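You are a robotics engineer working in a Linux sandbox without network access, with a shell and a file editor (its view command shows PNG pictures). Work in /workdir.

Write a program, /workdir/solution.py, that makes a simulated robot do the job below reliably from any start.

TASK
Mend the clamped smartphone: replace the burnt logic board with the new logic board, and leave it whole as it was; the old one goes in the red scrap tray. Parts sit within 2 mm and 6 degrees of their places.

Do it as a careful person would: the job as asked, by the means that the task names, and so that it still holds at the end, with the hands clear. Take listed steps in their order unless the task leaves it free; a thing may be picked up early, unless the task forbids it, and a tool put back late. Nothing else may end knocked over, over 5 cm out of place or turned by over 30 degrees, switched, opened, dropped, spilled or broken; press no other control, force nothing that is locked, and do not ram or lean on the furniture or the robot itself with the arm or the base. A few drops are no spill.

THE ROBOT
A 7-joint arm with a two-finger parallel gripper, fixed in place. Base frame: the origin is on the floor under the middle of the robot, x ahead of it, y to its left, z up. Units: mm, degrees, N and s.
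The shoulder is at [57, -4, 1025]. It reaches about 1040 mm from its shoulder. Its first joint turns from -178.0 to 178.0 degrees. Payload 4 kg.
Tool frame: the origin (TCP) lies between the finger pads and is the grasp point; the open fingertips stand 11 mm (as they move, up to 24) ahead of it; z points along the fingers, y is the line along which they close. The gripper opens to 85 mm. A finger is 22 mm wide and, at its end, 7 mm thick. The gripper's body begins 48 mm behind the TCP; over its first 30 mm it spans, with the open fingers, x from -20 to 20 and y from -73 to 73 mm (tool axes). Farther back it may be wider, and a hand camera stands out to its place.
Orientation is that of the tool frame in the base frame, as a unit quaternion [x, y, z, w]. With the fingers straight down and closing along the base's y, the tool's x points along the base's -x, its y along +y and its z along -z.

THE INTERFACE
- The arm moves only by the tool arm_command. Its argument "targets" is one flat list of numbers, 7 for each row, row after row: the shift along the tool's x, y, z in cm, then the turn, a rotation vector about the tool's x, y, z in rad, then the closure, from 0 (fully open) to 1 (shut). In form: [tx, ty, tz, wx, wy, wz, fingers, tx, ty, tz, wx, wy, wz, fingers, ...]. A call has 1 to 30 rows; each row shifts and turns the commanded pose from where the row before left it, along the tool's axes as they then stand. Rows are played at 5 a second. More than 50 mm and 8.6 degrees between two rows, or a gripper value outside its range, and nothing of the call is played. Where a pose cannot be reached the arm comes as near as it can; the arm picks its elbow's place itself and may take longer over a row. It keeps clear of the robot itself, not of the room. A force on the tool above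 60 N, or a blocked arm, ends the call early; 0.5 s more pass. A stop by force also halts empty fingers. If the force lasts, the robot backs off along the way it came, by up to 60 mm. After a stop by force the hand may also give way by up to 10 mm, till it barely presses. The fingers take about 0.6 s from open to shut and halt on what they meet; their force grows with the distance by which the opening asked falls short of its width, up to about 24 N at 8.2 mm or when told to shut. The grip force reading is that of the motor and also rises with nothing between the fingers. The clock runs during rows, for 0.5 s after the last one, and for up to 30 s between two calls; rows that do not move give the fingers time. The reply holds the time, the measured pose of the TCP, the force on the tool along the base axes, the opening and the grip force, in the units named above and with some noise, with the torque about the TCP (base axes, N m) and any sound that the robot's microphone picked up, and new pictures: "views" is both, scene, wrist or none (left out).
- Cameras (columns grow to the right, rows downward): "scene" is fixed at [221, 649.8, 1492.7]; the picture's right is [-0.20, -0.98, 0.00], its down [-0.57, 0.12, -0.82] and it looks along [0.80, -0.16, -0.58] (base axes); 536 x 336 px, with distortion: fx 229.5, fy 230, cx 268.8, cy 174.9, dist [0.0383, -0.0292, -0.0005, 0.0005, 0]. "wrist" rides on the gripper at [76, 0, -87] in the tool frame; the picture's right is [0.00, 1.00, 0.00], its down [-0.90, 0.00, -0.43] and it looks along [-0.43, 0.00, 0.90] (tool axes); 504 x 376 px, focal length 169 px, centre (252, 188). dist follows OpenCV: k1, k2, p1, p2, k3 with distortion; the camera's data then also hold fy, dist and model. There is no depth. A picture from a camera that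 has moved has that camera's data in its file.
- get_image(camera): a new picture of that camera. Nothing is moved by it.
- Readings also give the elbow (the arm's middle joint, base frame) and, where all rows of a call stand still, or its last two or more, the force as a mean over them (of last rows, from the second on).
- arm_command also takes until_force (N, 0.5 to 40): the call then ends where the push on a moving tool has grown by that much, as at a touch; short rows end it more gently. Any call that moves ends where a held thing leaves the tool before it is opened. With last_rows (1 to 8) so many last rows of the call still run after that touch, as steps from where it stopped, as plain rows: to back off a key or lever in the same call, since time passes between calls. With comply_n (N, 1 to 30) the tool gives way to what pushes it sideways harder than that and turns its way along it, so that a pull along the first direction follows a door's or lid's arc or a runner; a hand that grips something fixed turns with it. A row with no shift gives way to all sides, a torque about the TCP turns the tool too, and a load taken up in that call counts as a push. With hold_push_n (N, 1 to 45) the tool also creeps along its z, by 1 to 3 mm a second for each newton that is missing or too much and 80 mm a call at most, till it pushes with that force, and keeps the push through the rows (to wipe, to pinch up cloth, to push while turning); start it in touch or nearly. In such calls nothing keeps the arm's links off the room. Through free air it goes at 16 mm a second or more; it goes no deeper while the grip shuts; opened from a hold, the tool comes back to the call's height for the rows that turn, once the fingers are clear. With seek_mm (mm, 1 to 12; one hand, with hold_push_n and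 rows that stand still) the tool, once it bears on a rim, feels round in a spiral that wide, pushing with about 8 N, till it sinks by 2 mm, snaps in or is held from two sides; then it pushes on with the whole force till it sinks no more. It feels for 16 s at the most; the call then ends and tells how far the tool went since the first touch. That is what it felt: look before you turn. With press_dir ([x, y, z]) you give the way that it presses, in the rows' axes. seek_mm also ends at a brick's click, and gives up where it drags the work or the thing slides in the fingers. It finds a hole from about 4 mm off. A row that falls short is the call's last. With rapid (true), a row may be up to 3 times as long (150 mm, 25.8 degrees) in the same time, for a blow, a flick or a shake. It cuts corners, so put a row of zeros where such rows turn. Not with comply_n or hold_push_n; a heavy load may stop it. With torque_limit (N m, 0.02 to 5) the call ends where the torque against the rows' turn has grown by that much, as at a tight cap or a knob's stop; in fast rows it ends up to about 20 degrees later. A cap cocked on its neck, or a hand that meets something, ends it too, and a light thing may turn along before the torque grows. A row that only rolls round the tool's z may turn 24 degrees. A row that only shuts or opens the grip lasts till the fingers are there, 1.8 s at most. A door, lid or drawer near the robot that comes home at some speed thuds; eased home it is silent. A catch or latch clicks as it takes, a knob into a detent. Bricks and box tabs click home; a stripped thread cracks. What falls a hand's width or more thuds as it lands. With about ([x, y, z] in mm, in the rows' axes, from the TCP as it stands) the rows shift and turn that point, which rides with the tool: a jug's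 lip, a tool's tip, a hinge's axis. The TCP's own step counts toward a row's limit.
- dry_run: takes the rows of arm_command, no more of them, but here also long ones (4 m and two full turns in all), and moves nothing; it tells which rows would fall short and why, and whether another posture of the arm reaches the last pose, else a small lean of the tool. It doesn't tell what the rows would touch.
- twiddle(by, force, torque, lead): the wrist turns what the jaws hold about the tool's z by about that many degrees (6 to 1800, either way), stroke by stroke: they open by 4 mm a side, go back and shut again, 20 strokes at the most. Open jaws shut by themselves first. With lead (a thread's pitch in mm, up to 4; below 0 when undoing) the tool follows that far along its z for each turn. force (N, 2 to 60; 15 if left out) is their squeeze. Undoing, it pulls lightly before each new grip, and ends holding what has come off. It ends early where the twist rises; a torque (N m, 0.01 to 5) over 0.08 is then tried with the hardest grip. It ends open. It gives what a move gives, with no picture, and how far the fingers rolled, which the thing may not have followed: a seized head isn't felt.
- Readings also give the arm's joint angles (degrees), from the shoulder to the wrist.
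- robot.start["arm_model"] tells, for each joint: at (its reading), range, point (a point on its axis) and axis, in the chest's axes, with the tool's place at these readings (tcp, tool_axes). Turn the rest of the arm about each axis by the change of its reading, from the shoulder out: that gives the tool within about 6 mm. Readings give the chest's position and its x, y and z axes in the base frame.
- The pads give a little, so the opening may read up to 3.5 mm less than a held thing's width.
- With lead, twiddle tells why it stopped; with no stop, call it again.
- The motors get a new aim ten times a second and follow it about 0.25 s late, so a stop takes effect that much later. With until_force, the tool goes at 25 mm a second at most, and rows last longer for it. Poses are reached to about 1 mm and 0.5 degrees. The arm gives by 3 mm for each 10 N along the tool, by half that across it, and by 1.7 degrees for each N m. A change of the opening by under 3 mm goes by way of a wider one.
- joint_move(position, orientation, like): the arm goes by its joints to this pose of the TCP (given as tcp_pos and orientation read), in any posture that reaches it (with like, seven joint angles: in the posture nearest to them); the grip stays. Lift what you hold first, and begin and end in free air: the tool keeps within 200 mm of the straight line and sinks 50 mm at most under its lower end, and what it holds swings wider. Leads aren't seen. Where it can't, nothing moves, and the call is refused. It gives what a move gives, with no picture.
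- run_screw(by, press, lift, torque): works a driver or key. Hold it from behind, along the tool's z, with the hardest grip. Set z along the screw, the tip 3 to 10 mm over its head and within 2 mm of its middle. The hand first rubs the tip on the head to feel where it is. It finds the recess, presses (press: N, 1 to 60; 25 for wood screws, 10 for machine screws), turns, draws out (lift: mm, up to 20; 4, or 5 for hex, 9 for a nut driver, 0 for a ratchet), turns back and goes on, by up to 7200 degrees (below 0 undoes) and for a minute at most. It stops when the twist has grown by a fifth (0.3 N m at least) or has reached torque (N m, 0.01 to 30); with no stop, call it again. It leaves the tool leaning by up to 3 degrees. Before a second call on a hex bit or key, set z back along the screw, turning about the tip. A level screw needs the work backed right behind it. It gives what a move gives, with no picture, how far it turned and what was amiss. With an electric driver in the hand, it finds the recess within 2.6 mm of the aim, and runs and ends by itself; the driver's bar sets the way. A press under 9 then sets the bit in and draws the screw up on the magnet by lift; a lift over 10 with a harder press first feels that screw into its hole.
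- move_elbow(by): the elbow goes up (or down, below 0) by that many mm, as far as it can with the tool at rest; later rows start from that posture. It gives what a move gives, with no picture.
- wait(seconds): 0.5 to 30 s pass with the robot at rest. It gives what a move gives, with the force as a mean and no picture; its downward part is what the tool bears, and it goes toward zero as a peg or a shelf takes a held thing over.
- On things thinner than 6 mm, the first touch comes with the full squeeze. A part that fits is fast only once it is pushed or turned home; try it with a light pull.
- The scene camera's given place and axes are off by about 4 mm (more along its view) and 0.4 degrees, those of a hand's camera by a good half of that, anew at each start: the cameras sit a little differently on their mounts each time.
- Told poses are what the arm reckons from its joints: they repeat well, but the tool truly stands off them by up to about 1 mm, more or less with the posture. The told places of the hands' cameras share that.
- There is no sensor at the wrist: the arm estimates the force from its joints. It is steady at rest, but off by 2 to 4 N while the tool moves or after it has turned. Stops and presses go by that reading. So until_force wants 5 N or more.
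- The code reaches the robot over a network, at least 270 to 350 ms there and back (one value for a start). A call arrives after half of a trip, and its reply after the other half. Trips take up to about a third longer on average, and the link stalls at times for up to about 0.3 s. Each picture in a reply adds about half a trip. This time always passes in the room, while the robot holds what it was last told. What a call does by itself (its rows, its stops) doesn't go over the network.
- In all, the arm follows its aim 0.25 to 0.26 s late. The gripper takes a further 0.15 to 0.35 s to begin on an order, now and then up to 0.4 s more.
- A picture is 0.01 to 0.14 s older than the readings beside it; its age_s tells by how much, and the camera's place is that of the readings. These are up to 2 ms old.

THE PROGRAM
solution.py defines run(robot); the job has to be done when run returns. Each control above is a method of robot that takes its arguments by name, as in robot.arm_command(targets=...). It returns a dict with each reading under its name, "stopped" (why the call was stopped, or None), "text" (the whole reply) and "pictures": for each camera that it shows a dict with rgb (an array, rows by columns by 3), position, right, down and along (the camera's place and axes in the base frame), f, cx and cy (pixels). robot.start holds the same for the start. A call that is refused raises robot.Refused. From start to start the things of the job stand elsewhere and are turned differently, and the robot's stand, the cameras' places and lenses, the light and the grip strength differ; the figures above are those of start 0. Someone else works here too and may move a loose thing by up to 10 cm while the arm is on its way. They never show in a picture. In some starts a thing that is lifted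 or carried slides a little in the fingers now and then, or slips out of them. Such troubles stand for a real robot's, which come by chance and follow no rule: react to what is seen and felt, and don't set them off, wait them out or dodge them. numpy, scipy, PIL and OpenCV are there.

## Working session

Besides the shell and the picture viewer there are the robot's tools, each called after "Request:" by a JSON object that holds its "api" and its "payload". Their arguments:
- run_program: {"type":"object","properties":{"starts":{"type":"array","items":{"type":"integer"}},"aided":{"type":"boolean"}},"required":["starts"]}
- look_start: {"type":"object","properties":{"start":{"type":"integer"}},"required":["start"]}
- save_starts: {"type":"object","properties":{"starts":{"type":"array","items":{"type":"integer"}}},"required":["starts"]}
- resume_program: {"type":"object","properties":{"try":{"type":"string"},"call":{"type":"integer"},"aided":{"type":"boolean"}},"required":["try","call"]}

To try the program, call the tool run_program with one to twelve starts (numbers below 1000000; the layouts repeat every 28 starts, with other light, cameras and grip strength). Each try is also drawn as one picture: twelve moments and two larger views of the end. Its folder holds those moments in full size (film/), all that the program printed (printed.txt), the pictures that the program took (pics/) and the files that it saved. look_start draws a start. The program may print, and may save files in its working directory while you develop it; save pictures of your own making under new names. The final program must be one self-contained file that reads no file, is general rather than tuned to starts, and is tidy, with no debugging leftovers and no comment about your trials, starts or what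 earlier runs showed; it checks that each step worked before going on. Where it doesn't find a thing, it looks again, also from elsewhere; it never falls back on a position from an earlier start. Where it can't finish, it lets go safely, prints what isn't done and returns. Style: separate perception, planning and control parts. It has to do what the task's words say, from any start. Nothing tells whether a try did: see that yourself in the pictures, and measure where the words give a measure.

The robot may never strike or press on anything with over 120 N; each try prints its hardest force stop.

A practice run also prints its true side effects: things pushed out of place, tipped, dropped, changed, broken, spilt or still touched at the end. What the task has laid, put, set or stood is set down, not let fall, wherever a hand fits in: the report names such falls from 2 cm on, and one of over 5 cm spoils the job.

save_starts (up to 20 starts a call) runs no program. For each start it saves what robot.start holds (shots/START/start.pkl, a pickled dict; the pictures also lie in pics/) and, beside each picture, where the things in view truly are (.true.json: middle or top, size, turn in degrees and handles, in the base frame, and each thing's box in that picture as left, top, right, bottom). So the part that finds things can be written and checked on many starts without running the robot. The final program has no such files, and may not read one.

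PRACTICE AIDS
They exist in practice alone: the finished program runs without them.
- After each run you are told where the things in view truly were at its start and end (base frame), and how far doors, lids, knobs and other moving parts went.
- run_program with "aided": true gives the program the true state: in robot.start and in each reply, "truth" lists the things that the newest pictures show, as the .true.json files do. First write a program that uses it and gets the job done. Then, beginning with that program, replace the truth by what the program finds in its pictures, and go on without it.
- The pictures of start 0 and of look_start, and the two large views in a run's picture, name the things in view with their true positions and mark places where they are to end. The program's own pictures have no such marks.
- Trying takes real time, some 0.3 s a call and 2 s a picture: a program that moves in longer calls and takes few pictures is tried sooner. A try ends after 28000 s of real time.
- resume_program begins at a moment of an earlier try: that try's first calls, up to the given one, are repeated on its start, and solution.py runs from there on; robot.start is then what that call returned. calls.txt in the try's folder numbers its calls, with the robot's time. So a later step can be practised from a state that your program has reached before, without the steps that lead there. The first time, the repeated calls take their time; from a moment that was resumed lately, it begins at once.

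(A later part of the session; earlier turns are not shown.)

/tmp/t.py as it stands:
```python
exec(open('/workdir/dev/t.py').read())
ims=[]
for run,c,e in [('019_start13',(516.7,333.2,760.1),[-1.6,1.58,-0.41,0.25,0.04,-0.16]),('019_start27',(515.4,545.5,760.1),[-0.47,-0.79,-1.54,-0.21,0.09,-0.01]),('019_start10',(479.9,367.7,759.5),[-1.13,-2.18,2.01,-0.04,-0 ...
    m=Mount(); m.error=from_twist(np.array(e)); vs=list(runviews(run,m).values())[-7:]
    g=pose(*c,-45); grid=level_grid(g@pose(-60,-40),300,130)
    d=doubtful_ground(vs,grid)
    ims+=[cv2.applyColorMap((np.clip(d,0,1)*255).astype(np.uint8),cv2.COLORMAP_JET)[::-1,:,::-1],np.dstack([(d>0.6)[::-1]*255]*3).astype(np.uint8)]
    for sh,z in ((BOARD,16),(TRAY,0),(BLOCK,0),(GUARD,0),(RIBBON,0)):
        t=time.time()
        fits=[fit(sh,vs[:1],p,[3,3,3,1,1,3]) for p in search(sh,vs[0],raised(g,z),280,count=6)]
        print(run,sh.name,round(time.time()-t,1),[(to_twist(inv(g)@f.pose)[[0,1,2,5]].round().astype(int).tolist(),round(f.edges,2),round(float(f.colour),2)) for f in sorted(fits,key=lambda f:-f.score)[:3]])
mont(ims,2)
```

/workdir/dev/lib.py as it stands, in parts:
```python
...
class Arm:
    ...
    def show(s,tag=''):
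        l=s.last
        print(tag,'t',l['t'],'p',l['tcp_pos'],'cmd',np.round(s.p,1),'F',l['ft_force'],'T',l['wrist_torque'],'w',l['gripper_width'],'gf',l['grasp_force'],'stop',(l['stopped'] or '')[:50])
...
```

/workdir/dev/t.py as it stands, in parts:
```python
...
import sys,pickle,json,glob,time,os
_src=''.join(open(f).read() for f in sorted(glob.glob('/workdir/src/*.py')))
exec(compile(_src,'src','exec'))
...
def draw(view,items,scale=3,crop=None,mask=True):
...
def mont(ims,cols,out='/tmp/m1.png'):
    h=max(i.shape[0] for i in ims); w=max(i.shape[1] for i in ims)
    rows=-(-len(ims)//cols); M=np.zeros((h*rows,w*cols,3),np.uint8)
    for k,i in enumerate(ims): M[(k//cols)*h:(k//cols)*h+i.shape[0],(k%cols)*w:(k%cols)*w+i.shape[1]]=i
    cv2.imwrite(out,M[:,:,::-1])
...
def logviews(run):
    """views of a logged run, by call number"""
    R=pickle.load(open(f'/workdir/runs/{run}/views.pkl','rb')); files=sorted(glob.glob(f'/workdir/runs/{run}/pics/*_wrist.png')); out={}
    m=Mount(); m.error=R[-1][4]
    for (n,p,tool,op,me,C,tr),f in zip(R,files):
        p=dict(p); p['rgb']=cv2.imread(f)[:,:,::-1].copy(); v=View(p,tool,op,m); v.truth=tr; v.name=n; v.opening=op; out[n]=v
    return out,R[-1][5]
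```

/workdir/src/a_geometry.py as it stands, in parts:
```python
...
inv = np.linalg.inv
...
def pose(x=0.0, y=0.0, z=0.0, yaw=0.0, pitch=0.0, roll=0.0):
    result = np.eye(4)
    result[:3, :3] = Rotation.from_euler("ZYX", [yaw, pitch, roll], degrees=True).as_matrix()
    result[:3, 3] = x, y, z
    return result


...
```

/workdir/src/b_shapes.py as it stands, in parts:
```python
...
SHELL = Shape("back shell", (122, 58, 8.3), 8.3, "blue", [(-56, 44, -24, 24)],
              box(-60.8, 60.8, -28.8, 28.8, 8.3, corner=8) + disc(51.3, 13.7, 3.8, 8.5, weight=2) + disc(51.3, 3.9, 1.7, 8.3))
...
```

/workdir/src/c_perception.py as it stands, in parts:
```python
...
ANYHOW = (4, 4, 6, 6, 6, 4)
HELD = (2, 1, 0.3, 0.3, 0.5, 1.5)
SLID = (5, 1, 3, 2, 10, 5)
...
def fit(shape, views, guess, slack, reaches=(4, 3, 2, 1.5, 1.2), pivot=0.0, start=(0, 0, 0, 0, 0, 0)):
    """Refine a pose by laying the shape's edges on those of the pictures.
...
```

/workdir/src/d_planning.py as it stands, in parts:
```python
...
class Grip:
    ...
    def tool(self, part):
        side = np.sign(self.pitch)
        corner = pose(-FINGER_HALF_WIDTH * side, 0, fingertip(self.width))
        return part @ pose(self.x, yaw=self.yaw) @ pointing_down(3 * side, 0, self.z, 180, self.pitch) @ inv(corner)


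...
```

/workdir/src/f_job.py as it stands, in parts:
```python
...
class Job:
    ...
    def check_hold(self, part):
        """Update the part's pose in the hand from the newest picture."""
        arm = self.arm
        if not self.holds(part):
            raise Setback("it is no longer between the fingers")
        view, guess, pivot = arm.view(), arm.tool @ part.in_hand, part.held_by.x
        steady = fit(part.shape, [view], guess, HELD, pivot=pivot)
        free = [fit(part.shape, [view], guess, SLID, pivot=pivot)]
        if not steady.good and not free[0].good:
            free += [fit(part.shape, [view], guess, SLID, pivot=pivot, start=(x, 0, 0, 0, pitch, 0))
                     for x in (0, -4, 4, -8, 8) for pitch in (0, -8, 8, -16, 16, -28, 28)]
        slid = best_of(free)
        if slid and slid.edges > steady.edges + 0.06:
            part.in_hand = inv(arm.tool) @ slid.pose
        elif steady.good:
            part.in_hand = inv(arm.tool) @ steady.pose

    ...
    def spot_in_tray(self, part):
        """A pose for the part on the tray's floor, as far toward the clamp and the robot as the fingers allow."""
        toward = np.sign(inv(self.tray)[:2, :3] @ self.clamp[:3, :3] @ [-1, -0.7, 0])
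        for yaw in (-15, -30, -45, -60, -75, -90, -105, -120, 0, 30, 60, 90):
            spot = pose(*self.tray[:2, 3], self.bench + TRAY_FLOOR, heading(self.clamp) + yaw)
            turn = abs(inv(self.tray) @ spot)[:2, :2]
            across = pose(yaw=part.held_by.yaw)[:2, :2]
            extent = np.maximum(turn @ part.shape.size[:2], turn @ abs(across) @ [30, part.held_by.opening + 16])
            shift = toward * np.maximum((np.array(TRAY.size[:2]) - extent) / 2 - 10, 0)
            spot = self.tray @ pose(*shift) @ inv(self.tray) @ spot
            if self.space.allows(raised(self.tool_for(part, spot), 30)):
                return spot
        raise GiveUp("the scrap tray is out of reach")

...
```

```bash
cd /workdir && grep -n "mount" runs/021_start0/log.txt; awk '/done: take the ribbon/{f=1} f' runs/021_start0/log.txt | cut -c1-170 | grep -v "home_in<pick" | sed 's/stopped in row \([0-9]*\): the force on the tool changed by as much a\?/TOUCH\1/; s/PIC off\[[^]]*\]//' | awk '/scrap</{g=1} g' | head -150
```

```text
43:      mount [0.55, 0.71, -3.12, 0.03, 0.2, -0.24] clamp [552.8 438.2 759.5  -0.   -0.  -44.9]
      fit p tray scrap<transfer n1 [173.8 -15.6  -0.   -0.    0.   -0.2] d[ 1.4 -0.3 -0.   0.   0.  -0.4] e0.76 c0.59 s0.73
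#84 t186.2 feel_down<lower_onto tip[164.6 -23.4] low8.2 y166 p-14.2 w50.8 F[-1 -1  2]  
#85 t188.9 feel_down<lower_onto tip[164.6 -22.9] low4.4 y166 p-14.2 w50.8 F[ 1 -1  1] TOUCH9 
#86 t191.2 set_opening<let_go tip[164.4 -22.8] low5.5 y166 p-14.2 w56.2 F[ 1 -1 -1]  
#87 t192.6 let_go<scrap tip[164.5 -22.9] low13.5 y166 p-14.1 w56.2 F[ 1 -2 -4]  
#88 t194.1 let_go<scrap tip[164.4 -22.8] low27.4 y166 p-14.1 w56.2 F[ 1 -2 -4]   
      fit  board let_go<scrap n1 [162.3 -22.1   4.   -0.    0.  -15.1] d[ 0.5 -0.   0.  -0.   0.  -0.2] e0.80 c0.60 s1.00
*** done: put the burnt logic board in the scrap tray
#89 t195.5 rise<sight tip[164.3 -23.1] low44.8 y166 p-14.1 w56.2 F[ 0 -2 -3]  
#90 t198.2 sight<pick tip[-153.6   22. ] low48.5 y165 p12.1 w59.0 F[ 2 -3 -2]  
#91 t199.4 sight<pick tip[-152.2   21.5] low39.2 y165 p12.2 w59.0 F[ 1  0 -3]   
      fit  board sight<pick n1 [-145.4   20.2   15.7   -0.     0.   -15. ] d[-0.   0.3  0.  -0.   0.  -0.1] e0.80 c0.78 s1.00
#96 t205.9 feel_down<pick tip[-153.    21.8] low17.5 y164 p11.8 w59.0 F[-1  0  1]  
#100 t211.4 set_opening<pick tip[-152.4   22.1] low15.6 y165 p12.2 w50.8 F[0 0 0]   
      fit  board pick<transfer n1 [-144.9   20.6   15.7   -0.     0.   -14.7] d[ 0.4  0.5 -0.   0.  -0.   0.3] e0.83 c0.69 s0.81
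#101 t213.7 pick<transfer tip[-152.6   22.6] low24.9 y165 p12.1 w50.8 F[-2  0 -1]  
#102 t214.9 carry<pick tip[-152.6   21.8] low36.3 y165 p12.2 w50.8 F[ 0  0 -1]    TRUE[463.0, 555.0, 799.0] -60.0 0
      fit  board check_hold<_ch2 n1 [-145.2   20.3   36.4   -0.1   -0.1  -14.8] d[-0.2  0.  -0.   0.  -0.  -0.2] e0.87 c0.69 s0.81
      fit  board check_hold<_ch2 n1 [-145.1   20.3   36.2    0.3   -0.6  -14.6] d[-0.   0.1 -0.3  0.5 -0.5 -0. ] e0.88 c0.69 s0.81
      in hand vs nominal [-0.3  0.5  0.1 -0.1 -0.3  0.1]
#103 t218.8 carry<park tip[ 80.7 -86.4] low35.2 y-180 p12.5 w50.8 F[0 1 1]    TRUE[554.0, 315.0, 798.0] -45.0 0
      fit  board check_hold<_ch2 n1 [ 88.2 -86.3  35.3  -0.2   0.2   0.1] d[-0.  -0.3  0.  -0.  -0.  -0.1] e0.91 c0.85 s0.81
      fit  board check_hold<_ch2 n1 [ 88.  -86.2  35.6  -0.1   0.3   0.1] d[-0.2 -0.3  0.3  0.   0.1 -0.1] e0.90 c0.84 s0.81
      in hand vs nominal [-0.3  0.2  0.1 -0.1 -0.3  0. ]
#104 t222.5 feel_down<lower_onto tip[ 80.9 -86.2] low4.4 y-180 p12.5 w50.8 F[ 1 -1  0]  
#105 t225.2 feel_down<lower_onto tip[ 80.9 -85.9] low-0.4 y-180 p12.5 w50.8 F[-2  0  0] TOUCH9 
#106 t227.3 set_opening<let_go tip[ 81.2 -86. ] low1.0 y180 p12.3 w59.0 F[-1  1  0]  
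#107 t228.8 let_go<park tip[ 81.2 -86.1] low8.9 y180 p12.3 w59.0 F[-1  3 -2]  
#108 t230.2 let_go<park tip[ 81.  -86.5] low23.4 y180 p12.3 w59.0 F[-1  1 -4]   
      fit  board let_go<park n1 [ 88.3 -85.8  -0.   -0.    0.   -0. ] d[-0.1 -0.  -0.  -0.   0.  -0.1] e0.85 c0.87 s1.00
#109 t232.7 sight<pick tip[ 90.  -86.1] low20.6 y180 p-15.1 w56.2 F[-2  1 -1]   
      fit  board sight<pick n1 [ 88.7 -85.5  -0.   -0.    0.    0.4] d[ 0.4  0.3  0.  -0.  -0.   0.4] e0.79 c0.75 s1.00
#114 t240.4 feel_down<pick tip[ 90.9 -85.9] low-0.1 y-180 p-15.0 w56.2 F[-1  0  1] TOUCH11 
#115 t241.4 pick<transfer tip[ 91.1 -85.7] low0.7 y-180 p-15.1 w56.2 F[ 0  0 -1]  
#116 t244.1 set_opening<pick tip[ 91.3 -85.8] low0.1 y-180 p-15.3 w50.8 F[ 1  1 -2]   
      fit  board pick<transfer n1 [ 89.  -85.7  -0.1  -0.    0.    0.1] d[ 0.3 -0.2  0.  -0.  -0.  -0.3] e0.91 c0.70 s0.80
#117 t246.3 pick<transfer tip[ 91.  -86.3] low8.9 y-180 p-15.3 w50.8 F[-2  0 -1]  
#118 t247.8 carry<pick tip[ 90.6 -85.8] low35.7 y-180 p-15.6 w50.8 F[-2 -2  0]    TRUE[553.0, 316.0, 798.0] -45.0 0
      fit  board check_hold<_ch2 n1 [ 88.3 -85.6  35.7  -0.3  -0.7  -0.4] d[-0.1  0.1  0.2 -0.  -0.4 -0.4] e0.91 c0.69 s0.81
      fit  board check_hold<_ch2 n1 [ 87.3 -85.6  36.4  -0.5  -1.3  -0.1] d[-1.1  0.1  0.9 -0.2 -1.1 -0.2] e0.84 c0.70 s0.80
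      in hand vs nominal [ 0.2  0.2 -0.5  0.1 -0.1 -0.7]
#119 t250.1 carry<install tip[41.1  0.2] low35.2 y-180 p-15.1 w50.8 F[ 0 -2 -1]    TRUE[579.0, 411.0, 797.0] -45.0 0
      fit  board check_hold<_ch2 n1 [38.5  0.3 35.2 -0.  -0.2 -0.5] d[-0.2 -0.1  0.  -0.  -0.1 -0.2] e0.87 c0.72 s0.81
      fit  board check_hold<_ch2 n1 [38.2  0.3 35.5  0.1 -0.2 -0.5] d[-0.5 -0.1  0.4  0.1 -0.  -0.2] e0.87 c0.72 s0.80
      in hand vs nominal [ 0.   0.  -0.4  0.1 -0.1 -0.9]
#120 t251.7 install<transfer tip[41.7  0.5] low26.5 y-180 p-15.1 w50.8 F[-1  1  1]    TRUE[580.0, 411.0, 788.0] -45.0 0
      fit  board check_hold<_ch2 n1 [38.7  0.7 26.6 -0.1 -0.3 -0.1] d[-0.3  0.1  0.1 -0.  -0.1  0.4] e0.85 c0.72 s0.82
      fit  board check_hold<_ch2 n1 [38.2  0.7 27.1 -0.2 -0.1 -0.1] d[-0.9  0.1  0.6 -0.1  0.1  0.4] e0.84 c0.72 s0.81
      in hand vs nominal [-0.3  0.2 -0.3  0.1 -0.3 -0.5]
#121 t253.0 home_in<install tip[41.6  0.5] low26.2 y-180 p-15.1 w50.8 F[-1  1  1]  
#122 t254.0 home_in<install tip[43.1 -0. ] low26.0 y-180 p-14.8 w50.8 F[0 0 0]  
#123 t255.1 home_in<install tip[43. -0.] low26.0 y-180 p-14.8 w50.8 F[0 0 1]  
#124 t256.2 home_in<install tip[41.9  0.8] low26.9 y180 p-14.5 w50.8 F[-1 -1  2]  
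#125 t259.4 feel_down<push_home tip[41.9  0.2] low20.2 y180 p-14.5 w50.8 F[1 1 1] TOUCH12 
#126 t261.2 set_opening<let_go tip[41.7  0.2] low21.1 y180 p-14.5 w55.4 F[1 0 1]  
#127 t262.7 let_go<install tip[42.4  0.4] low28.9 y180 p-14.5 w56.2 F[-1  0 -2]  
#128 t264.1 let_go<install tip[41.9  0.3] low43.1 y180 p-14.5 w56.2 F[ 0  2 -4]   
      fit  board let_go<install n1 [39.5 -0.5 19.5 -0.   0.   0.1] d[ 0.6 -1.   0.  -0.   0.   0.6] e0.86 c0.76 s1.00
*** done: fit the new logic board
#129 t266.4 sight<pick tip[ 33.3 -65.7] low44.0 y180 p-12.2 w15.8 F[-1  2 -1]  
#130 t267.6 sight<pick tip[ 33.2 -66.2] low19.5 y180 p-12.3 w15.8 F[ 0  2 -1]   
      fit nector sight<pick n1 [-11.3 -67.1   0.   -0.    0.    0.3] d[ 0.2 -0.1 -0.  -0.   0.   0.3] e0.91 c1.00 s1.00
#135 t275.6 feel_down<pick tip[ 33.2 -66.9] low0.3 y-180 p-12.3 w15.8 F[-2  1  1] TOUCH9 
#136 t276.7 pick<transfer tip[ 33.1 -66.7] low0.3 y-180 p-12.2 w15.8 F[-2  1  0]  
#137 t278.8 set_opening<pick tip[ 33.1 -66.8] low0.3 y-180 p-11.8 w11.9 F[-1  1  1]   
      fit nector pick<transfer n1 [-11.8 -66.7   0.3  -0.    0.    0.5] d[-0.4  0.5  0.  -0.  -0.   0.1] e0.98 c1.00 s0.84
#138 t281.0 pick<transfer tip[ 33.1 -67.4] low8.9 y-180 p-11.8 w11.9 F[ 1 -1 -3]  
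#139 t282.5 carry<pick tip[ 33.4 -67.6] low35.6 y-180 p-11.8 w11.9 F[ 0 -2 -2]    TRUE[496.0, 399.0, 797.0] -45.0 0
      fit nector check_hold<_ch2 n1 [-11.5 -67.5  35.7  -0.    0.1   0.5] d[-0.1  0.   0.1  0.   0.1  0. ] e0.94 c1.00 s0.85
      fit nector check_hold<_ch2 n1 [-12.  -67.5  36.8  -0.    1.1   0.4] d[-0.5 -0.   1.2 -0.   1.1 -0.1] e0.93 c1.00 s0.85
      in hand vs nominal [-0.6  0.4 -0.2  0.1 -0.1  0.2]
#140 t284.7 carry<install tip[33.2 -0.8] low35.4 y180 p-11.7 w11.9 F[-1 -2  1]    TRUE[543.0, 446.0, 797.0] -45.0 0
      fit nector check_hold<_ch2 n1 [-11.7  -0.4  35.7  -0.2   0.3   0.1] d[-0.  -0.1  0.1 -0.   0.1 -0. ] e0.96 c1.00 s0.85
      fit nector check_hold<_ch2 n1 [-12.3  -0.4  37.2  -0.3   1.8  -0. ] d[-0.6 -0.1  1.6 -0.1  1.6 -0.1] e0.93 c1.00 s0.85
      in hand vs nominal [-0.6  0.3 -0.1  0.1 -0.   0.2]
#141 t286.4 install<transfer tip[33.3 -1. ] low28.7 y180 p-11.7 w11.9 F[ 1 -1 -1]    TRUE[543.0, 446.0, 790.0] -45.0 0
      fit nector check_hold<_ch2 n1 [-11.7  -0.5  29.2  -0.2   0.4  -0.3] d[-0.1  0.1  0.1 -0.   0.1 -0.3] e0.97 c1.00 s0.85
      fit nector check_hold<_ch2 n1 [-12.4  -0.5  31.   -0.2   2.3   0. ] d[-0.8  0.   2.  -0.   2.  -0. ] e0.95 c1.00 s0.85
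      in hand vs nominal [-0.7  0.4  0.   0.1  0.1 -0.1]
#142 t287.6 home_in<install tip[33.3 -0.9] low28.9 y180 p-11.6 w11.9 F[ 1 -1 -1]  
#143 t288.7 home_in<install tip[34.  -0.4] low28.6 y-180 p-12.3 w11.9 F[ 0 -1  0]  
#144 t289.7 home_in<install tip[34.2  0. ] low28.7 y-180 p-12.0 w11.9 F[-1 -2  0]  
#145 t290.8 home_in<install tip[34.  -0.1] low28.6 y-180 p-12.0 w11.9 F[-1 -1  0]  
#146 t293.7 feel_down<push_home tip[32.9 -0.4] low22.5 y-180 p-12.0 w11.9 F[ 1 -1  3] TOUCH10 ['heard: snap']
#147 t295.6 set_opening<let_go tip[32.9 -0.8] low22.4 y-180 p-11.9 w15.1 F[ 0 -3  1]  
#148 t297.0 let_go<install tip[33.7  0.3] low31.1 y-180 p-12.0 w15.5 F[ 1  0 -1]  
#149 t298.5 let_go<install tip[34.2 -0.6] low44.4 y-180 p-12.0 w15.5 F[ 1 -1 -2]   
      fit nector let_go<install n1 [-11.1   0.   22.   -0.    0.    0.1] d[ 1.   0.3  0.  -0.  -0.  -0.1] e0.85 c1.00 s1.00
*** done: fit the ribbon connector
#150 t301.7 sight<pick tip[-336.9  -78.9] low49.2 y-180 p-0.3 w60.5 F[ 3  0 -2]  
#151 t303.0 sight<pick tip[-337.   -78.7] low24.1 y-180 p-0.2 w60.1 F[ 2 -1 -1]   
      fit  guard sight<pick n1 [-337.5  -76.9    0.    -0.     0.    -0.1] d[ 0.3  0.3 -0.   0.   0.  -0.2] e0.97 c1.00 s1.00
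#156 t310.7 feel_down<pick tip[-338.1  -77. ] low-0.1 y180 p-0.1 w60.1 F[-1  1  1] TOUCH10 
#157 t311.8 pick<transfer tip[-338.2  -76.8] low3.3 y180 p-0.1 w60.5 F[ 0  1 -2]  
#158 t314.0 set_opening<pick tip[-338.3  -76.7] low1.5 y180 p-0.1 w50.8 F[0 2 3]   
      fit  guard pick<transfer n1 [-337.7  -76.    -0.1   -0.     0.     0.4] d[-0.2  0.9  0.  -0.  -0.   0.5] e0.98 c1.00 s0.89
#159 t316.3 pick<transfer tip[-337.8  -77.2] low10.3 y180 p-0.1 w50.8 F[-1 -2 -2]  
#160 t317.8 carry<pick tip[-338.   -77.7] low37.3 y180 p-0.1 w50.8 F[-1 -1 -2]    TRUE[258.0, 621.0, 798.0] -45.0 1
      fit  guard check_hold<_ch2 n1 [-337.3  -77.2   35.7   -0.1    0.     0.5] d[ 0.1 -0.2 -0.  -0.1 -0.   0.1] e0.92 c1.00 s0.89
      fit  guard check_hold<_ch2 n1 [-337.5  -77.2   35.8   -1.7    0.    -0.3] d[-0.1 -0.2  0.1 -1.7  0.  -0.7] e0.92 c1.00 s0.89
      in hand vs nominal [-0.3  0.6 -0.1 -0.1  0.1  0.6]
#161 t323.0 carry<install tip[38.5 -1.4] low37.0 y180 p-0.1 w50.8 F[-1 -1  0]    TRUE[579.0, 410.0, 797.0] -45.0 1
      fit  guard check_hold<_ch2 n1 [39.2 -0.6 35.4 -0.3 -0.1  0.4] d[ 0.   0.2  0.  -0.1 -0.1  0. ] e0.98 c1.00 s0.89
      fit  guard check_hold<_ch2 n1 [39.1 -0.7 35.5 -1.5 -0.3 -0.2] d[-0.1  0.1  0.1 -1.3 -0.3 -0.5] e0.97 c1.00 s0.89
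      in hand vs nominal [-0.3  0.8 -0.  -0.2  0.   0.6]
#162 t324.7 install<transfer tip[38.4 -1.2] low30.1 y180 p-0.1 w50.8 F[-2 -1  0]    TRUE[579.0, 410.0, 790.0] -45.0 1
      fit  guard check_hold<_ch2 n1 [39.  -0.6 28.5 -0.4 -0.1  0.4] d[-0.1 -0.2  0.  -0.1 -0.  -0.1] e0.96 c1.00 s0.89
      fit  guard check_hold<_ch2 n1 [38.8 -0.7 28.7 -1.5 -0.  -0.1] d[-0.3 -0.2  0.3 -1.2  0.1 -0.6] e0.97 c1.00 s0.89
      in hand vs nominal [-0.4  0.6 -0.  -0.3  0.   0.5]
#163 t326.0 home_in<install tip[38.1 -1.2] low29.8 y180 p-0.0 w50.8 F[-1 -1 -1]  
#164 t327.0 home_in<install tip[38.2 -1. ] low30.6 y-180 p0.1 w50.8 F[ 0 -2 -1]  
#165 t328.1 home_in<install tip[39.1 -0.5] low30.3 y-180 p0.1 w50.8 F[ 0 -2 -2]  
#166 t329.3 home_in<install tip[38.8 -0.3] low31.3 y180 p-0.1 w50.8 F[-2 -1 -1]  
#167 t332.0 feel_down<push_home tip[38.2 -0.5] low24.1 y180 p-0.1 w50.8 F[-2 -2  1] TOUCH9 ['heard: snap']
#168 t334.1 set_opening<let_go tip[38.3 -0.1] low26.6 y180 p-0.1 w60.8 F[0 1 0]  
#169 t335.5 let_go<install tip[38.7 -0.3] low35.3 y180 p-0.1 w60.8 F[ 1  0 -1]  
#170 t337.0 let_go<install tip[38.5 -0.1] low49.1 y180 p-0.1 w60.8 F[ 1  1 -1]   
      fit  guard let_go<install n1 [39.  -0.1 22.  -0.   0.  -0.1] d[ 0.2 -0.2 -0.  -0.  -0.  -0.6] e0.92 c1.00 s1.00
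*** done: fit the board guard
#171 t340.1 sight<pick tip[-279.8    0.9] low49.8 y-180 p-0.0 w68.8 F[ 1 -2  2]  
#172 t341.4 sight<pick tip[-279.5    1.1] low24.6 y-180 p0.0 w68.8 F[ 0 -1  0]   
      fit  shell sight<pick n1 [-280.2    1.4    0.    -0.     0.    -0. ] d[-0.1 -0.1  0.   0.  -0.  -0.2] e1.00 c0.97 s1.00
#177 t349.8 feel_down<pick tip[-280.2    1.2] low0.2 y180 p0.1 w68.8 F[-1  0  2] TOUCH15 
#178 t350.8 pick<transfer tip[-280.1    1.1] low3.6 y180 p-0.0 w68.8 F[0 0 1]  
#179 t352.9 set_opening<pick tip[-280.     1.2] low0.9 y180 p-0.0 w58.0 F[1 0 2]   
      fit  shell pick<transfer n1 [-280.3    1.4    0.2   -0.     0.     0.1] d[-0.2  0.   0.  -0.  -0.   0.1] e1.00 c0.98 s0.64
#180 t355.1 pick<transfer tip[-280.5    1. ] low10.2 y180 p-0.0 w58.0 F[-2  0 -1]  
#181 t356.6 carry<pick tip[-281.1    1.2] low36.6 y180 p0.1 w58.0 F[-1  0 -3]    TRUE[354.0, 637.0, 800.0] -45.0 0
      fit  shell check_hold<_ch2 n1 [-281.4    1.7   36.1   -0.1    0.1    0.1] d[ 0.1  0.2  0.3 -0.  -0.1  0.1] e0.97 c0.98 s0.64
      fit  shell check_hold<_ch2 n1 [-281.5    1.7   36.3   -0.2    0.2    0.1] d[-0.   0.2  0.4 -0.1  0.1  0.1] e0.97 c0.98 s0.64
      in hand vs nominal [-0.2  0.5  1.   0.1 -0.   0.3]
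#182 t360.9 carry<install tip[-0.3 -0. ] low35.9 y180 p-0.2 w58.0 F[-2  1 -1]    TRUE[552.0, 439.0, 799.0] -45.0 0
      fit  shell check_hold<_ch2 n1 [-0.6  0.3 35.7  0.2 -0.2  0.2] d[-0.1 -0.1  0.2 -0.  -0.   0. ] e0.96 c0.98 s0.64
      fit  shell check_hold<_ch2 n1 [-0.6  0.4 35.9  0.1 -0.1  0.3] d[-0.1 -0.1  0.4 -0.   0.1  0.1] e0.97 c0.98 s0.65
      in hand vs nominal [-0.3  0.4  1.2  0.1 -0.   0.4]
#183 t362.6 install<transfer tip[0.2 0.2] low29.7 y180 p-0.2 w58.0 F[-1  0  0]    TRUE[552.0, 439.0, 793.0] -45.0 0
      fit  shell check_hold<_ch2 n1 [-1.5  0.5 29.9  0.2 -0.8  0.3] d[-1.4 -0.   0.4  0.  -0.6  0.1] e0.94 c0.98 s0.62
      fit  shell check_hold<_ch2 n1 [-1.5  0.5 30.2  0.2 -0.7  0.3] d[-1.5 -0.   0.7  0.1 -0.5  0.1] e0.95 c0.98 s0.62
      in hand vs nominal [-1.7  0.3  1.6  0.1 -0.6  0.4]
#184 t363.8 home_in<install tip[0.9 0.6] low29.3 y180 p0.5 w58.0 F[-1  1  0]  
#185 t364.9 home_in<install tip[1.1 0.6] low29.4 y180 p0.5 w58.0 F[-1  0  0]  
#186 t365.9 home_in<install tip[ 1.6 -0.1] low29.2 y180 p0.9 w58.0 F[0 2 0]  
#187 t367.0 home_in<install tip[ 1.6 -0.2] low29.0 y179 p0.9 w58.0 F[0 0 0]  
#188 t370.0 feel_down<push_home tip[ 0.6 -0.4] low22.4 y179 p1.0 w58.0 F[0 1 2] TOUCH10 
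#189 t372.2 push_home<install tip[ 1.  -0.1] low21.4 y179 p0.9 w58.0 F[-2  1  7]  
#190 t373.7 push_home<install tip[ 1.2 -0.4] low21.8 y179 p0.6 w58.0 F[-1  2  3]  
#191 t375.1 install<transfer tip[ 2.9 -1.2] low28.5 y180 p-0.0 w58.0 F[ 1 -2  0]    TRUE[553.0, 436.0, 792.0] -45.0 1
      fit  shell check_hold<_ch2 n1 [ 1.  -0.5 28.7  0.  -0.4 -0. ] d[-0.1  0.3  0.1  0.   0.3 -0.1] e0.94 c0.98 s0.64
      fit  shell check_hold<_ch2 n1 [ 1.  -0.5 28.7  0.8 -0.3  0. ] d[-0.2  0.3  0.1  0.8  0.4  0. ] e0.94 c0.98 s0.65
      in hand vs nominal [-1.8  0.6  1.7  0.1 -0.4  0.4]
```

View /workdir/runs/021_start0/film.png

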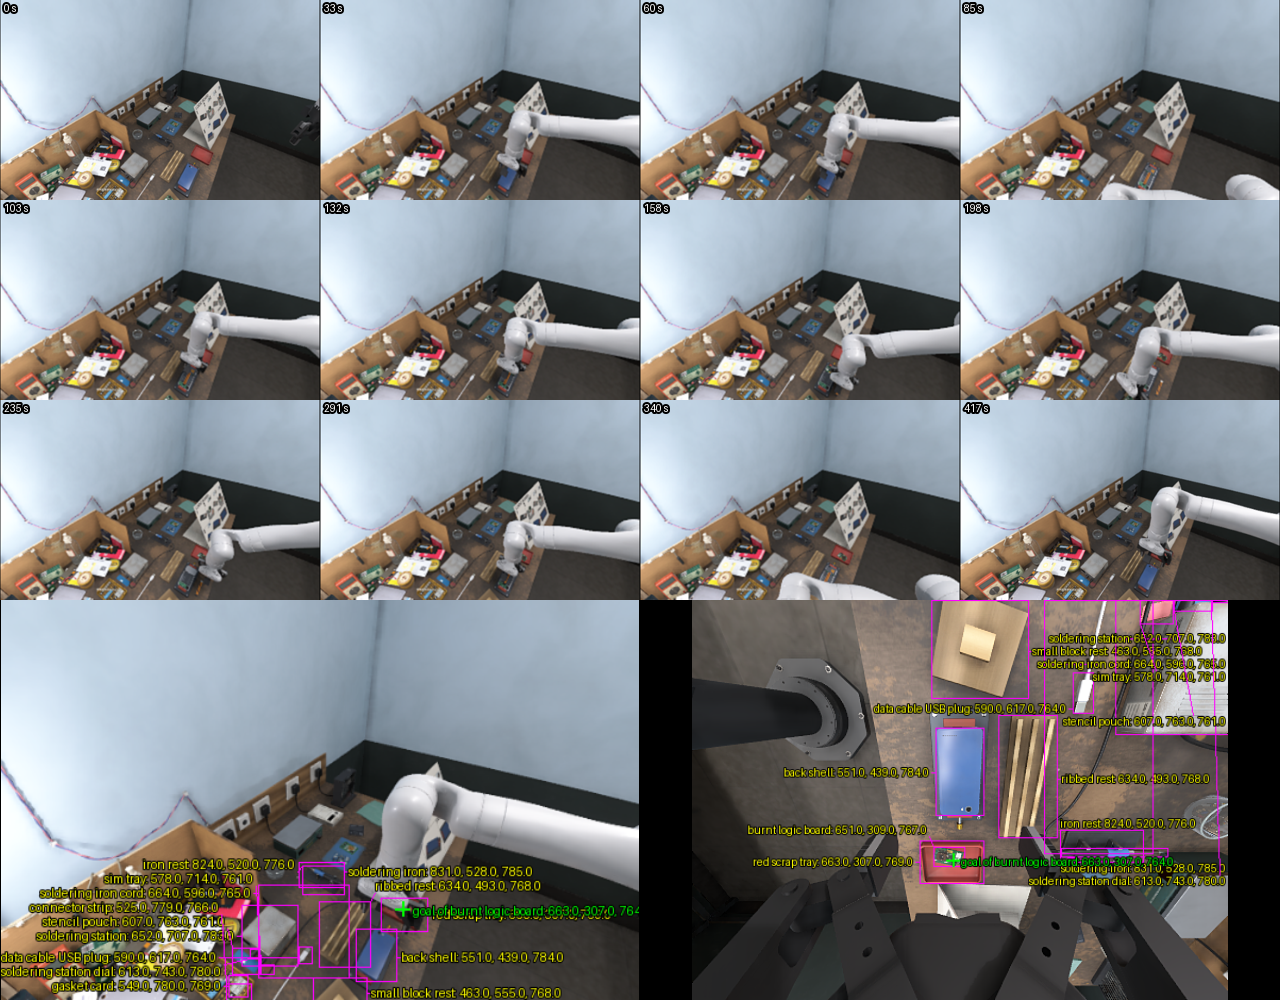

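```bash
cd /workdir && cat > dev/show.sh <<'E'
#!/bin/bash
# usage: show.sh run from to
awk -v a="$2" -v b="$3" '/^#/{n=substr($1,2)+0} n>=a&&n<=b' /workdir/runs/$1/log.txt | sed 's/stopped in row \([0-9]*\): the force on the tool changed by as much a\?/TOUCH\1/; s/PIC off\[[^]]*\]//; s/<_ch2//; s/<_sv2//; s/  */ /g; s/\[ /[/g; s/-0\.\([] ]\)/0\1/g; s/\.\([] ]\)/\1/g' | cut -c1-170
E
chmod +x dev/show.sh; dev/show.sh 021_start0 192 220;  dev/show.sh 021_start0 16 28 | grep -v home_in
```

```text
#192 t376.4 home_in<install tip[2.5 -0.4] low29.3 y180 p0.1 w58.0 F[0 -1 -1] 
#193 t377.4 home_in<install tip[1.6 -1.1] low29.3 y180 p0.0 w58.0 F[-1 0 0] 
#194 t378.5 home_in<install tip[1.6 -0.9] low29.5 y180 p0.5 w58.0 F[-1 0 -1] 
#195 t381.7 feel_down<push_home tip[1 -0.7] low21.5 y180 p0.8 w58.0 F[-1 0 3] TOUCH11 
#196 t383.9 push_home<install tip[1.4 -0.5] low21.3 y180 p0.8 w58.0 F[-3 -1 11] 
#197 t385.4 push_home<install tip[1.4 -0.8] low21.8 y180 p0.6 w58.0 F[0 2 3] 
#198 t387.0 install<transfer tip[3.3 -0.5] low29.2 y180 p-0.1 w58.0 F[0 0 0] TRUE[554.0, 436.0, 793.0] -45.0 1
 fit shell check_hold n1 [1.1 -0.2 29.4 -0.5 -0.3 -0.3] d[-0.3 -0.4 0 0 0.2 -0.3] e0.90 c0.98 s0.63
 fit shell check_hold n1 [1.1 -0.3 29.5 -0.5 -0.3 -0.3] d[-0.3 -0.4 0.1 -0.1 0.2 -0.4] e0.91 c0.98 s0.63
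 in hand vs nominal [-2.2 0.2 1.7 0.1 -0.2 0.1]
#199 t388.3 home_in<install tip[3 -0.4] low29.0 y180 p-0.1 w58.0 F[0 -2 1] 
#200 t389.4 home_in<install tip[3.5 -0.4] low29.5 y180 p-0.1 w58.0 F[0 -1 -1] 
#201 t390.4 home_in<install tip[3.4 -0.3] low29.4 y180 p-0.1 w58.0 F[0 -1 -1] 
#202 t391.5 home_in<install tip[1.9 -0.4] low29.6 y180 p0.2 w58.0 F[2 -1 1] 
#203 t394.4 feel_down<push_home tip[2.8 -0.1] low21.8 y180 p0.2 w58.0 F[-2 0 1] TOUCH10 
#204 t396.6 push_home<install tip[2.6 0.1] low21.3 y180 p0.6 w58.0 F[-4 -1 8] 
#205 t398.1 push_home<install tip[2.8 0.1] low21.7 y180 p0.3 w58.0 F[-3 0 1] 
#206 t399.5 install<transfer tip[0.4 -0.6] low29.1 y180 p0.3 w58.0 F[-2 0 -2] TRUE[552.0, 438.0, 793.0] -45.0 1
 fit shell check_hold n1 [-1.5 -0.1 29.4 -0.1 0.2 0.4] d[0.2 0.2 -0.1 0 0.1 0.4] e0.94 c0.98 s0.64
 fit shell check_hold n1 [-1.5 -0.1 29.4 0.1 0.2 0.4] d[0.2 0.2 -0.1 0.2 0.1 0.4] e0.96 c0.98 s0.64
 in hand vs nominal [-2 0.5 1.7 0.1 -0.1 0.4]
#207 t400.8 home_in<install tip[0.3 -0.9] low29.0 y180 p-0.0 w58.0 F[0 1 -1] 
#208 t401.9 home_in<install tip[0.3 -1 ] low28.9 y179 p-0.0 w58.0 F[0 1 0] 
#209 t402.9 home_in<install tip[1.2 -0.2] low30.2 y179 p-0.0 w58.0 F[-2 1 -2] 
#210 t404.0 home_in<install tip[1.2 -0.3] low28.7 y179 p-0.0 w58.0 F[-2 0 -1] 
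#211 t407.2 feel_down<push_home tip[0.1 -0.1] low20.3 y180 p-0.1 w58.0 F[0 0 2] TOUCH12 ['heard: snap']
#212 t409.3 set_opening<let_go tip[0.8 -0.7] low22.7 y180 p0.3 w68.0 F[1 0 1] 
#213 t410.8 let_go<install tip[0.4 -1.5] low31.1 y180 p0.3 w68.0 F[1 -2 -1] 
#214 t412.2 let_go<install tip[1.1 -0.9] low45.0 y180 p0.3 w68.0 F[0 0 -1] 
 fit shell let_go<install n1 [-1.7 0.1 19.6 0 0 -0.2] d[0.2 -0.3 0 0 0 -0.2] e0.73 c0.97 s1.00
*** done: fit the back shell
#215 t414.5 withdraw<run tip[0.9 -0.7] low154.5 y180 p0.3 w68.0 F[-1 0 0] 
#216 t416.6 set_opening<withdraw tip[1 -0.6] low160.7 y180 p0.3 w85.3 F[0 0 0] 
#16 t60.2 sight<pick tip[0 0.2] low43.7 y-180 p-0.1 w68.8 F[-2 0 -3] 
 fit shell sight<pick n1 [-0.2 -0.1 19.6 0 0 0 ] d[-0.2 -0.1 0 0 0 0 ] e0.97 c0.98 s1.00
#21 t66.9 feel_down<pick tip[-0.5 0 ] low23.9 y-180 p0.1 w68.8 F[1 0 0] 
#24 t71.1 set_opening<pick tip[-0.5 -0.3] low20.1 y-180 p-0.2 w58.0 F[-2 -1 2] 
 fit shell pick<transfer n1 [-0.3 -0.1 19.6 0 0 0 ] d[-0.1 0 0 0 0 0 ] e1.00 c0.99 s0.64
#25 t73.3 pick<transfer tip[-0.5 -0.4] low29.8 y180 p-0.3 w58.0 F[2 1 -2] ['heard: pop']
#26 t74.6 carry<pick tip[-0.6 -0.8] low36.3 y180 p-0.3 w58.0 F[1 2 -2] TRUE[551.0, 438.0, 800.0] -45.0 0
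 fit shell check_hold n1 [-0.4 -0.4 36 0.2 0 0 ] d[0 0.1 0.2 -0.1 0.2 0.3] e1.00 c0.99 s0.64
 fit shell check_hold n1 [-0.5 -0.4 36.3 -0.1 0.2 -0.1] d[-0.1 0.1 0.5 -0.4 0.3 0.2] e1.00 c0.99 s0.62
 in hand vs nominal [0.2 0.4 1.1 0.1 0.4 0.2]
#27 t78.9 carry<park tip[-281.3 0.8] low35.0 y180 p-0.3 w58.0 F[2 0 -1] TRUE[353.0, 637.0, 799.0] -45.0 0
 fit shell check_hold n1 [-281.3 1 34.8 0.2 0.1 -0.1] d[-0.2 -0.1 0.1 0 0 -0.2] e0.99 c0.98 s0.64
 fit shell check_hold n1 [-281.3 1 34.9 -0.1 0.1 -0.1] d[-0.2 -0.1 0.1 -0.3 0.1 -0.2] e0.99 c0.98 s0.64
 in hand vs nominal [0 0.3 1.2 0 0.4 0 ]
#28 t82.3 feel_down<lower_onto tip[-281 0.8] low4.9 y180 p-0.3 w58.0 F[-2 1 1] 
```

```bash
cd /workdir && cat > /tmp/a.py <<'E'
exec(open('/workdir/dev/t.py').read())
V,C=logviews('021_start0')
H=inv(V[179].tool)@C@pose(-280.3,1.4,0.2,0.1)
ims=[]
for n in (179,182,183):
    im=draw(V[n],[(SHELL,V[n].tool@H)],4,mask=True); ims.append(im[200:1200,750:1270])
mont(ims,3)
E
python3 /tmp/a.py
```

```text
(no output)
```

View /tmp/m1.png

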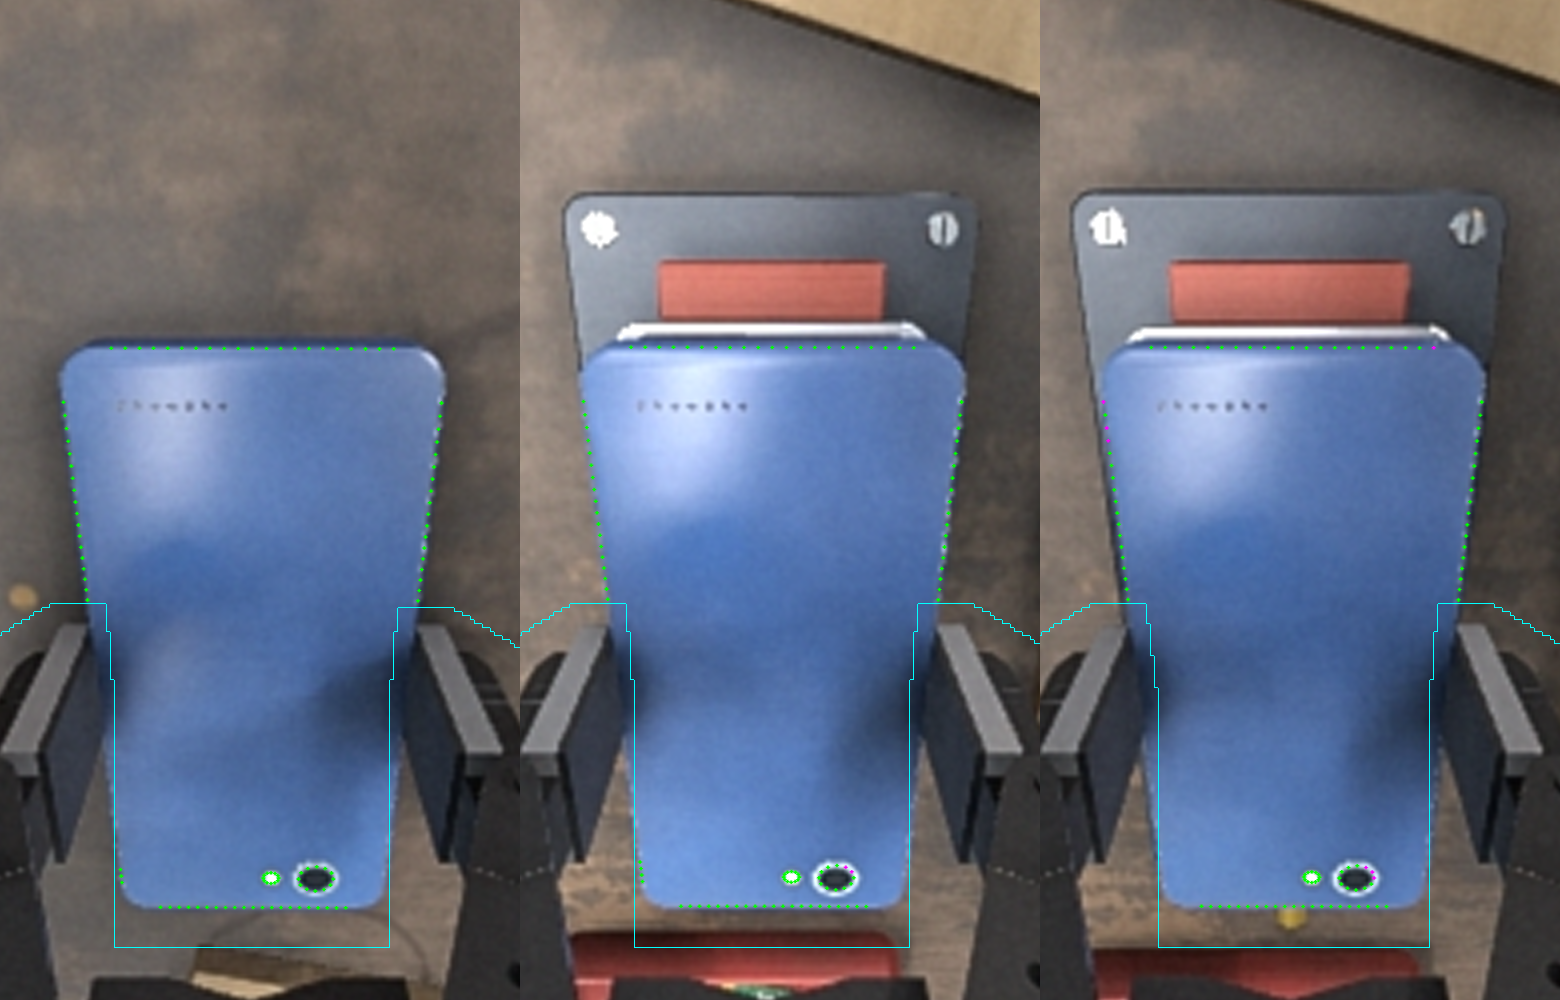

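```bash
cd /workdir && cat > dev/ed.py <<'E'
def sub(f,a,b):
    f='/workdir/src/'+f; s=open(f).read(); assert s.count(a)==1,(f,a,s.count(a)); open(f,'w').write(s.replace(a,b))
def between(f,a,b,new):
    f='/workdir/src/'+f; s=open(f).read(); assert s.count(a)==1,(f,a,s.count(a)); i=s.index(a); j=s.index(b,i+1) if b else len(s); open(f,'w').write(s[:i]+new+s[j:])
A,B,C,D,E,F='a_geometry.py b_shapes.py c_perception.py d_planning.py e_arm.py f_job.py'.split()
E
python3 - <<'E'
exec(open('/workdir/dev/ed.py').read())
sub(F,'(-15, -30, -45, -60, -75, -90, -105, -120, 0, 30, 60, 90)','(0, 15, 30, 45, 60, 75, 90, -30, -60, -90, -120)')
sub(F,'steady = fit(part.shape, [view], guess, HELD, pivot=pivot)','steady = fit(part.shape, [view], guess, HELD, reaches=(1.5, 1.2), pivot=pivot)')
sub(C,'HELD = (2, 1, 0.3, 0.3, 0.5, 1.5)','HELD = (0.5, 0.5, 0.2, 0.2, 0.3, 0.7)')
E
dev/build.sh dev/log.py
```

```text
(no output)
```

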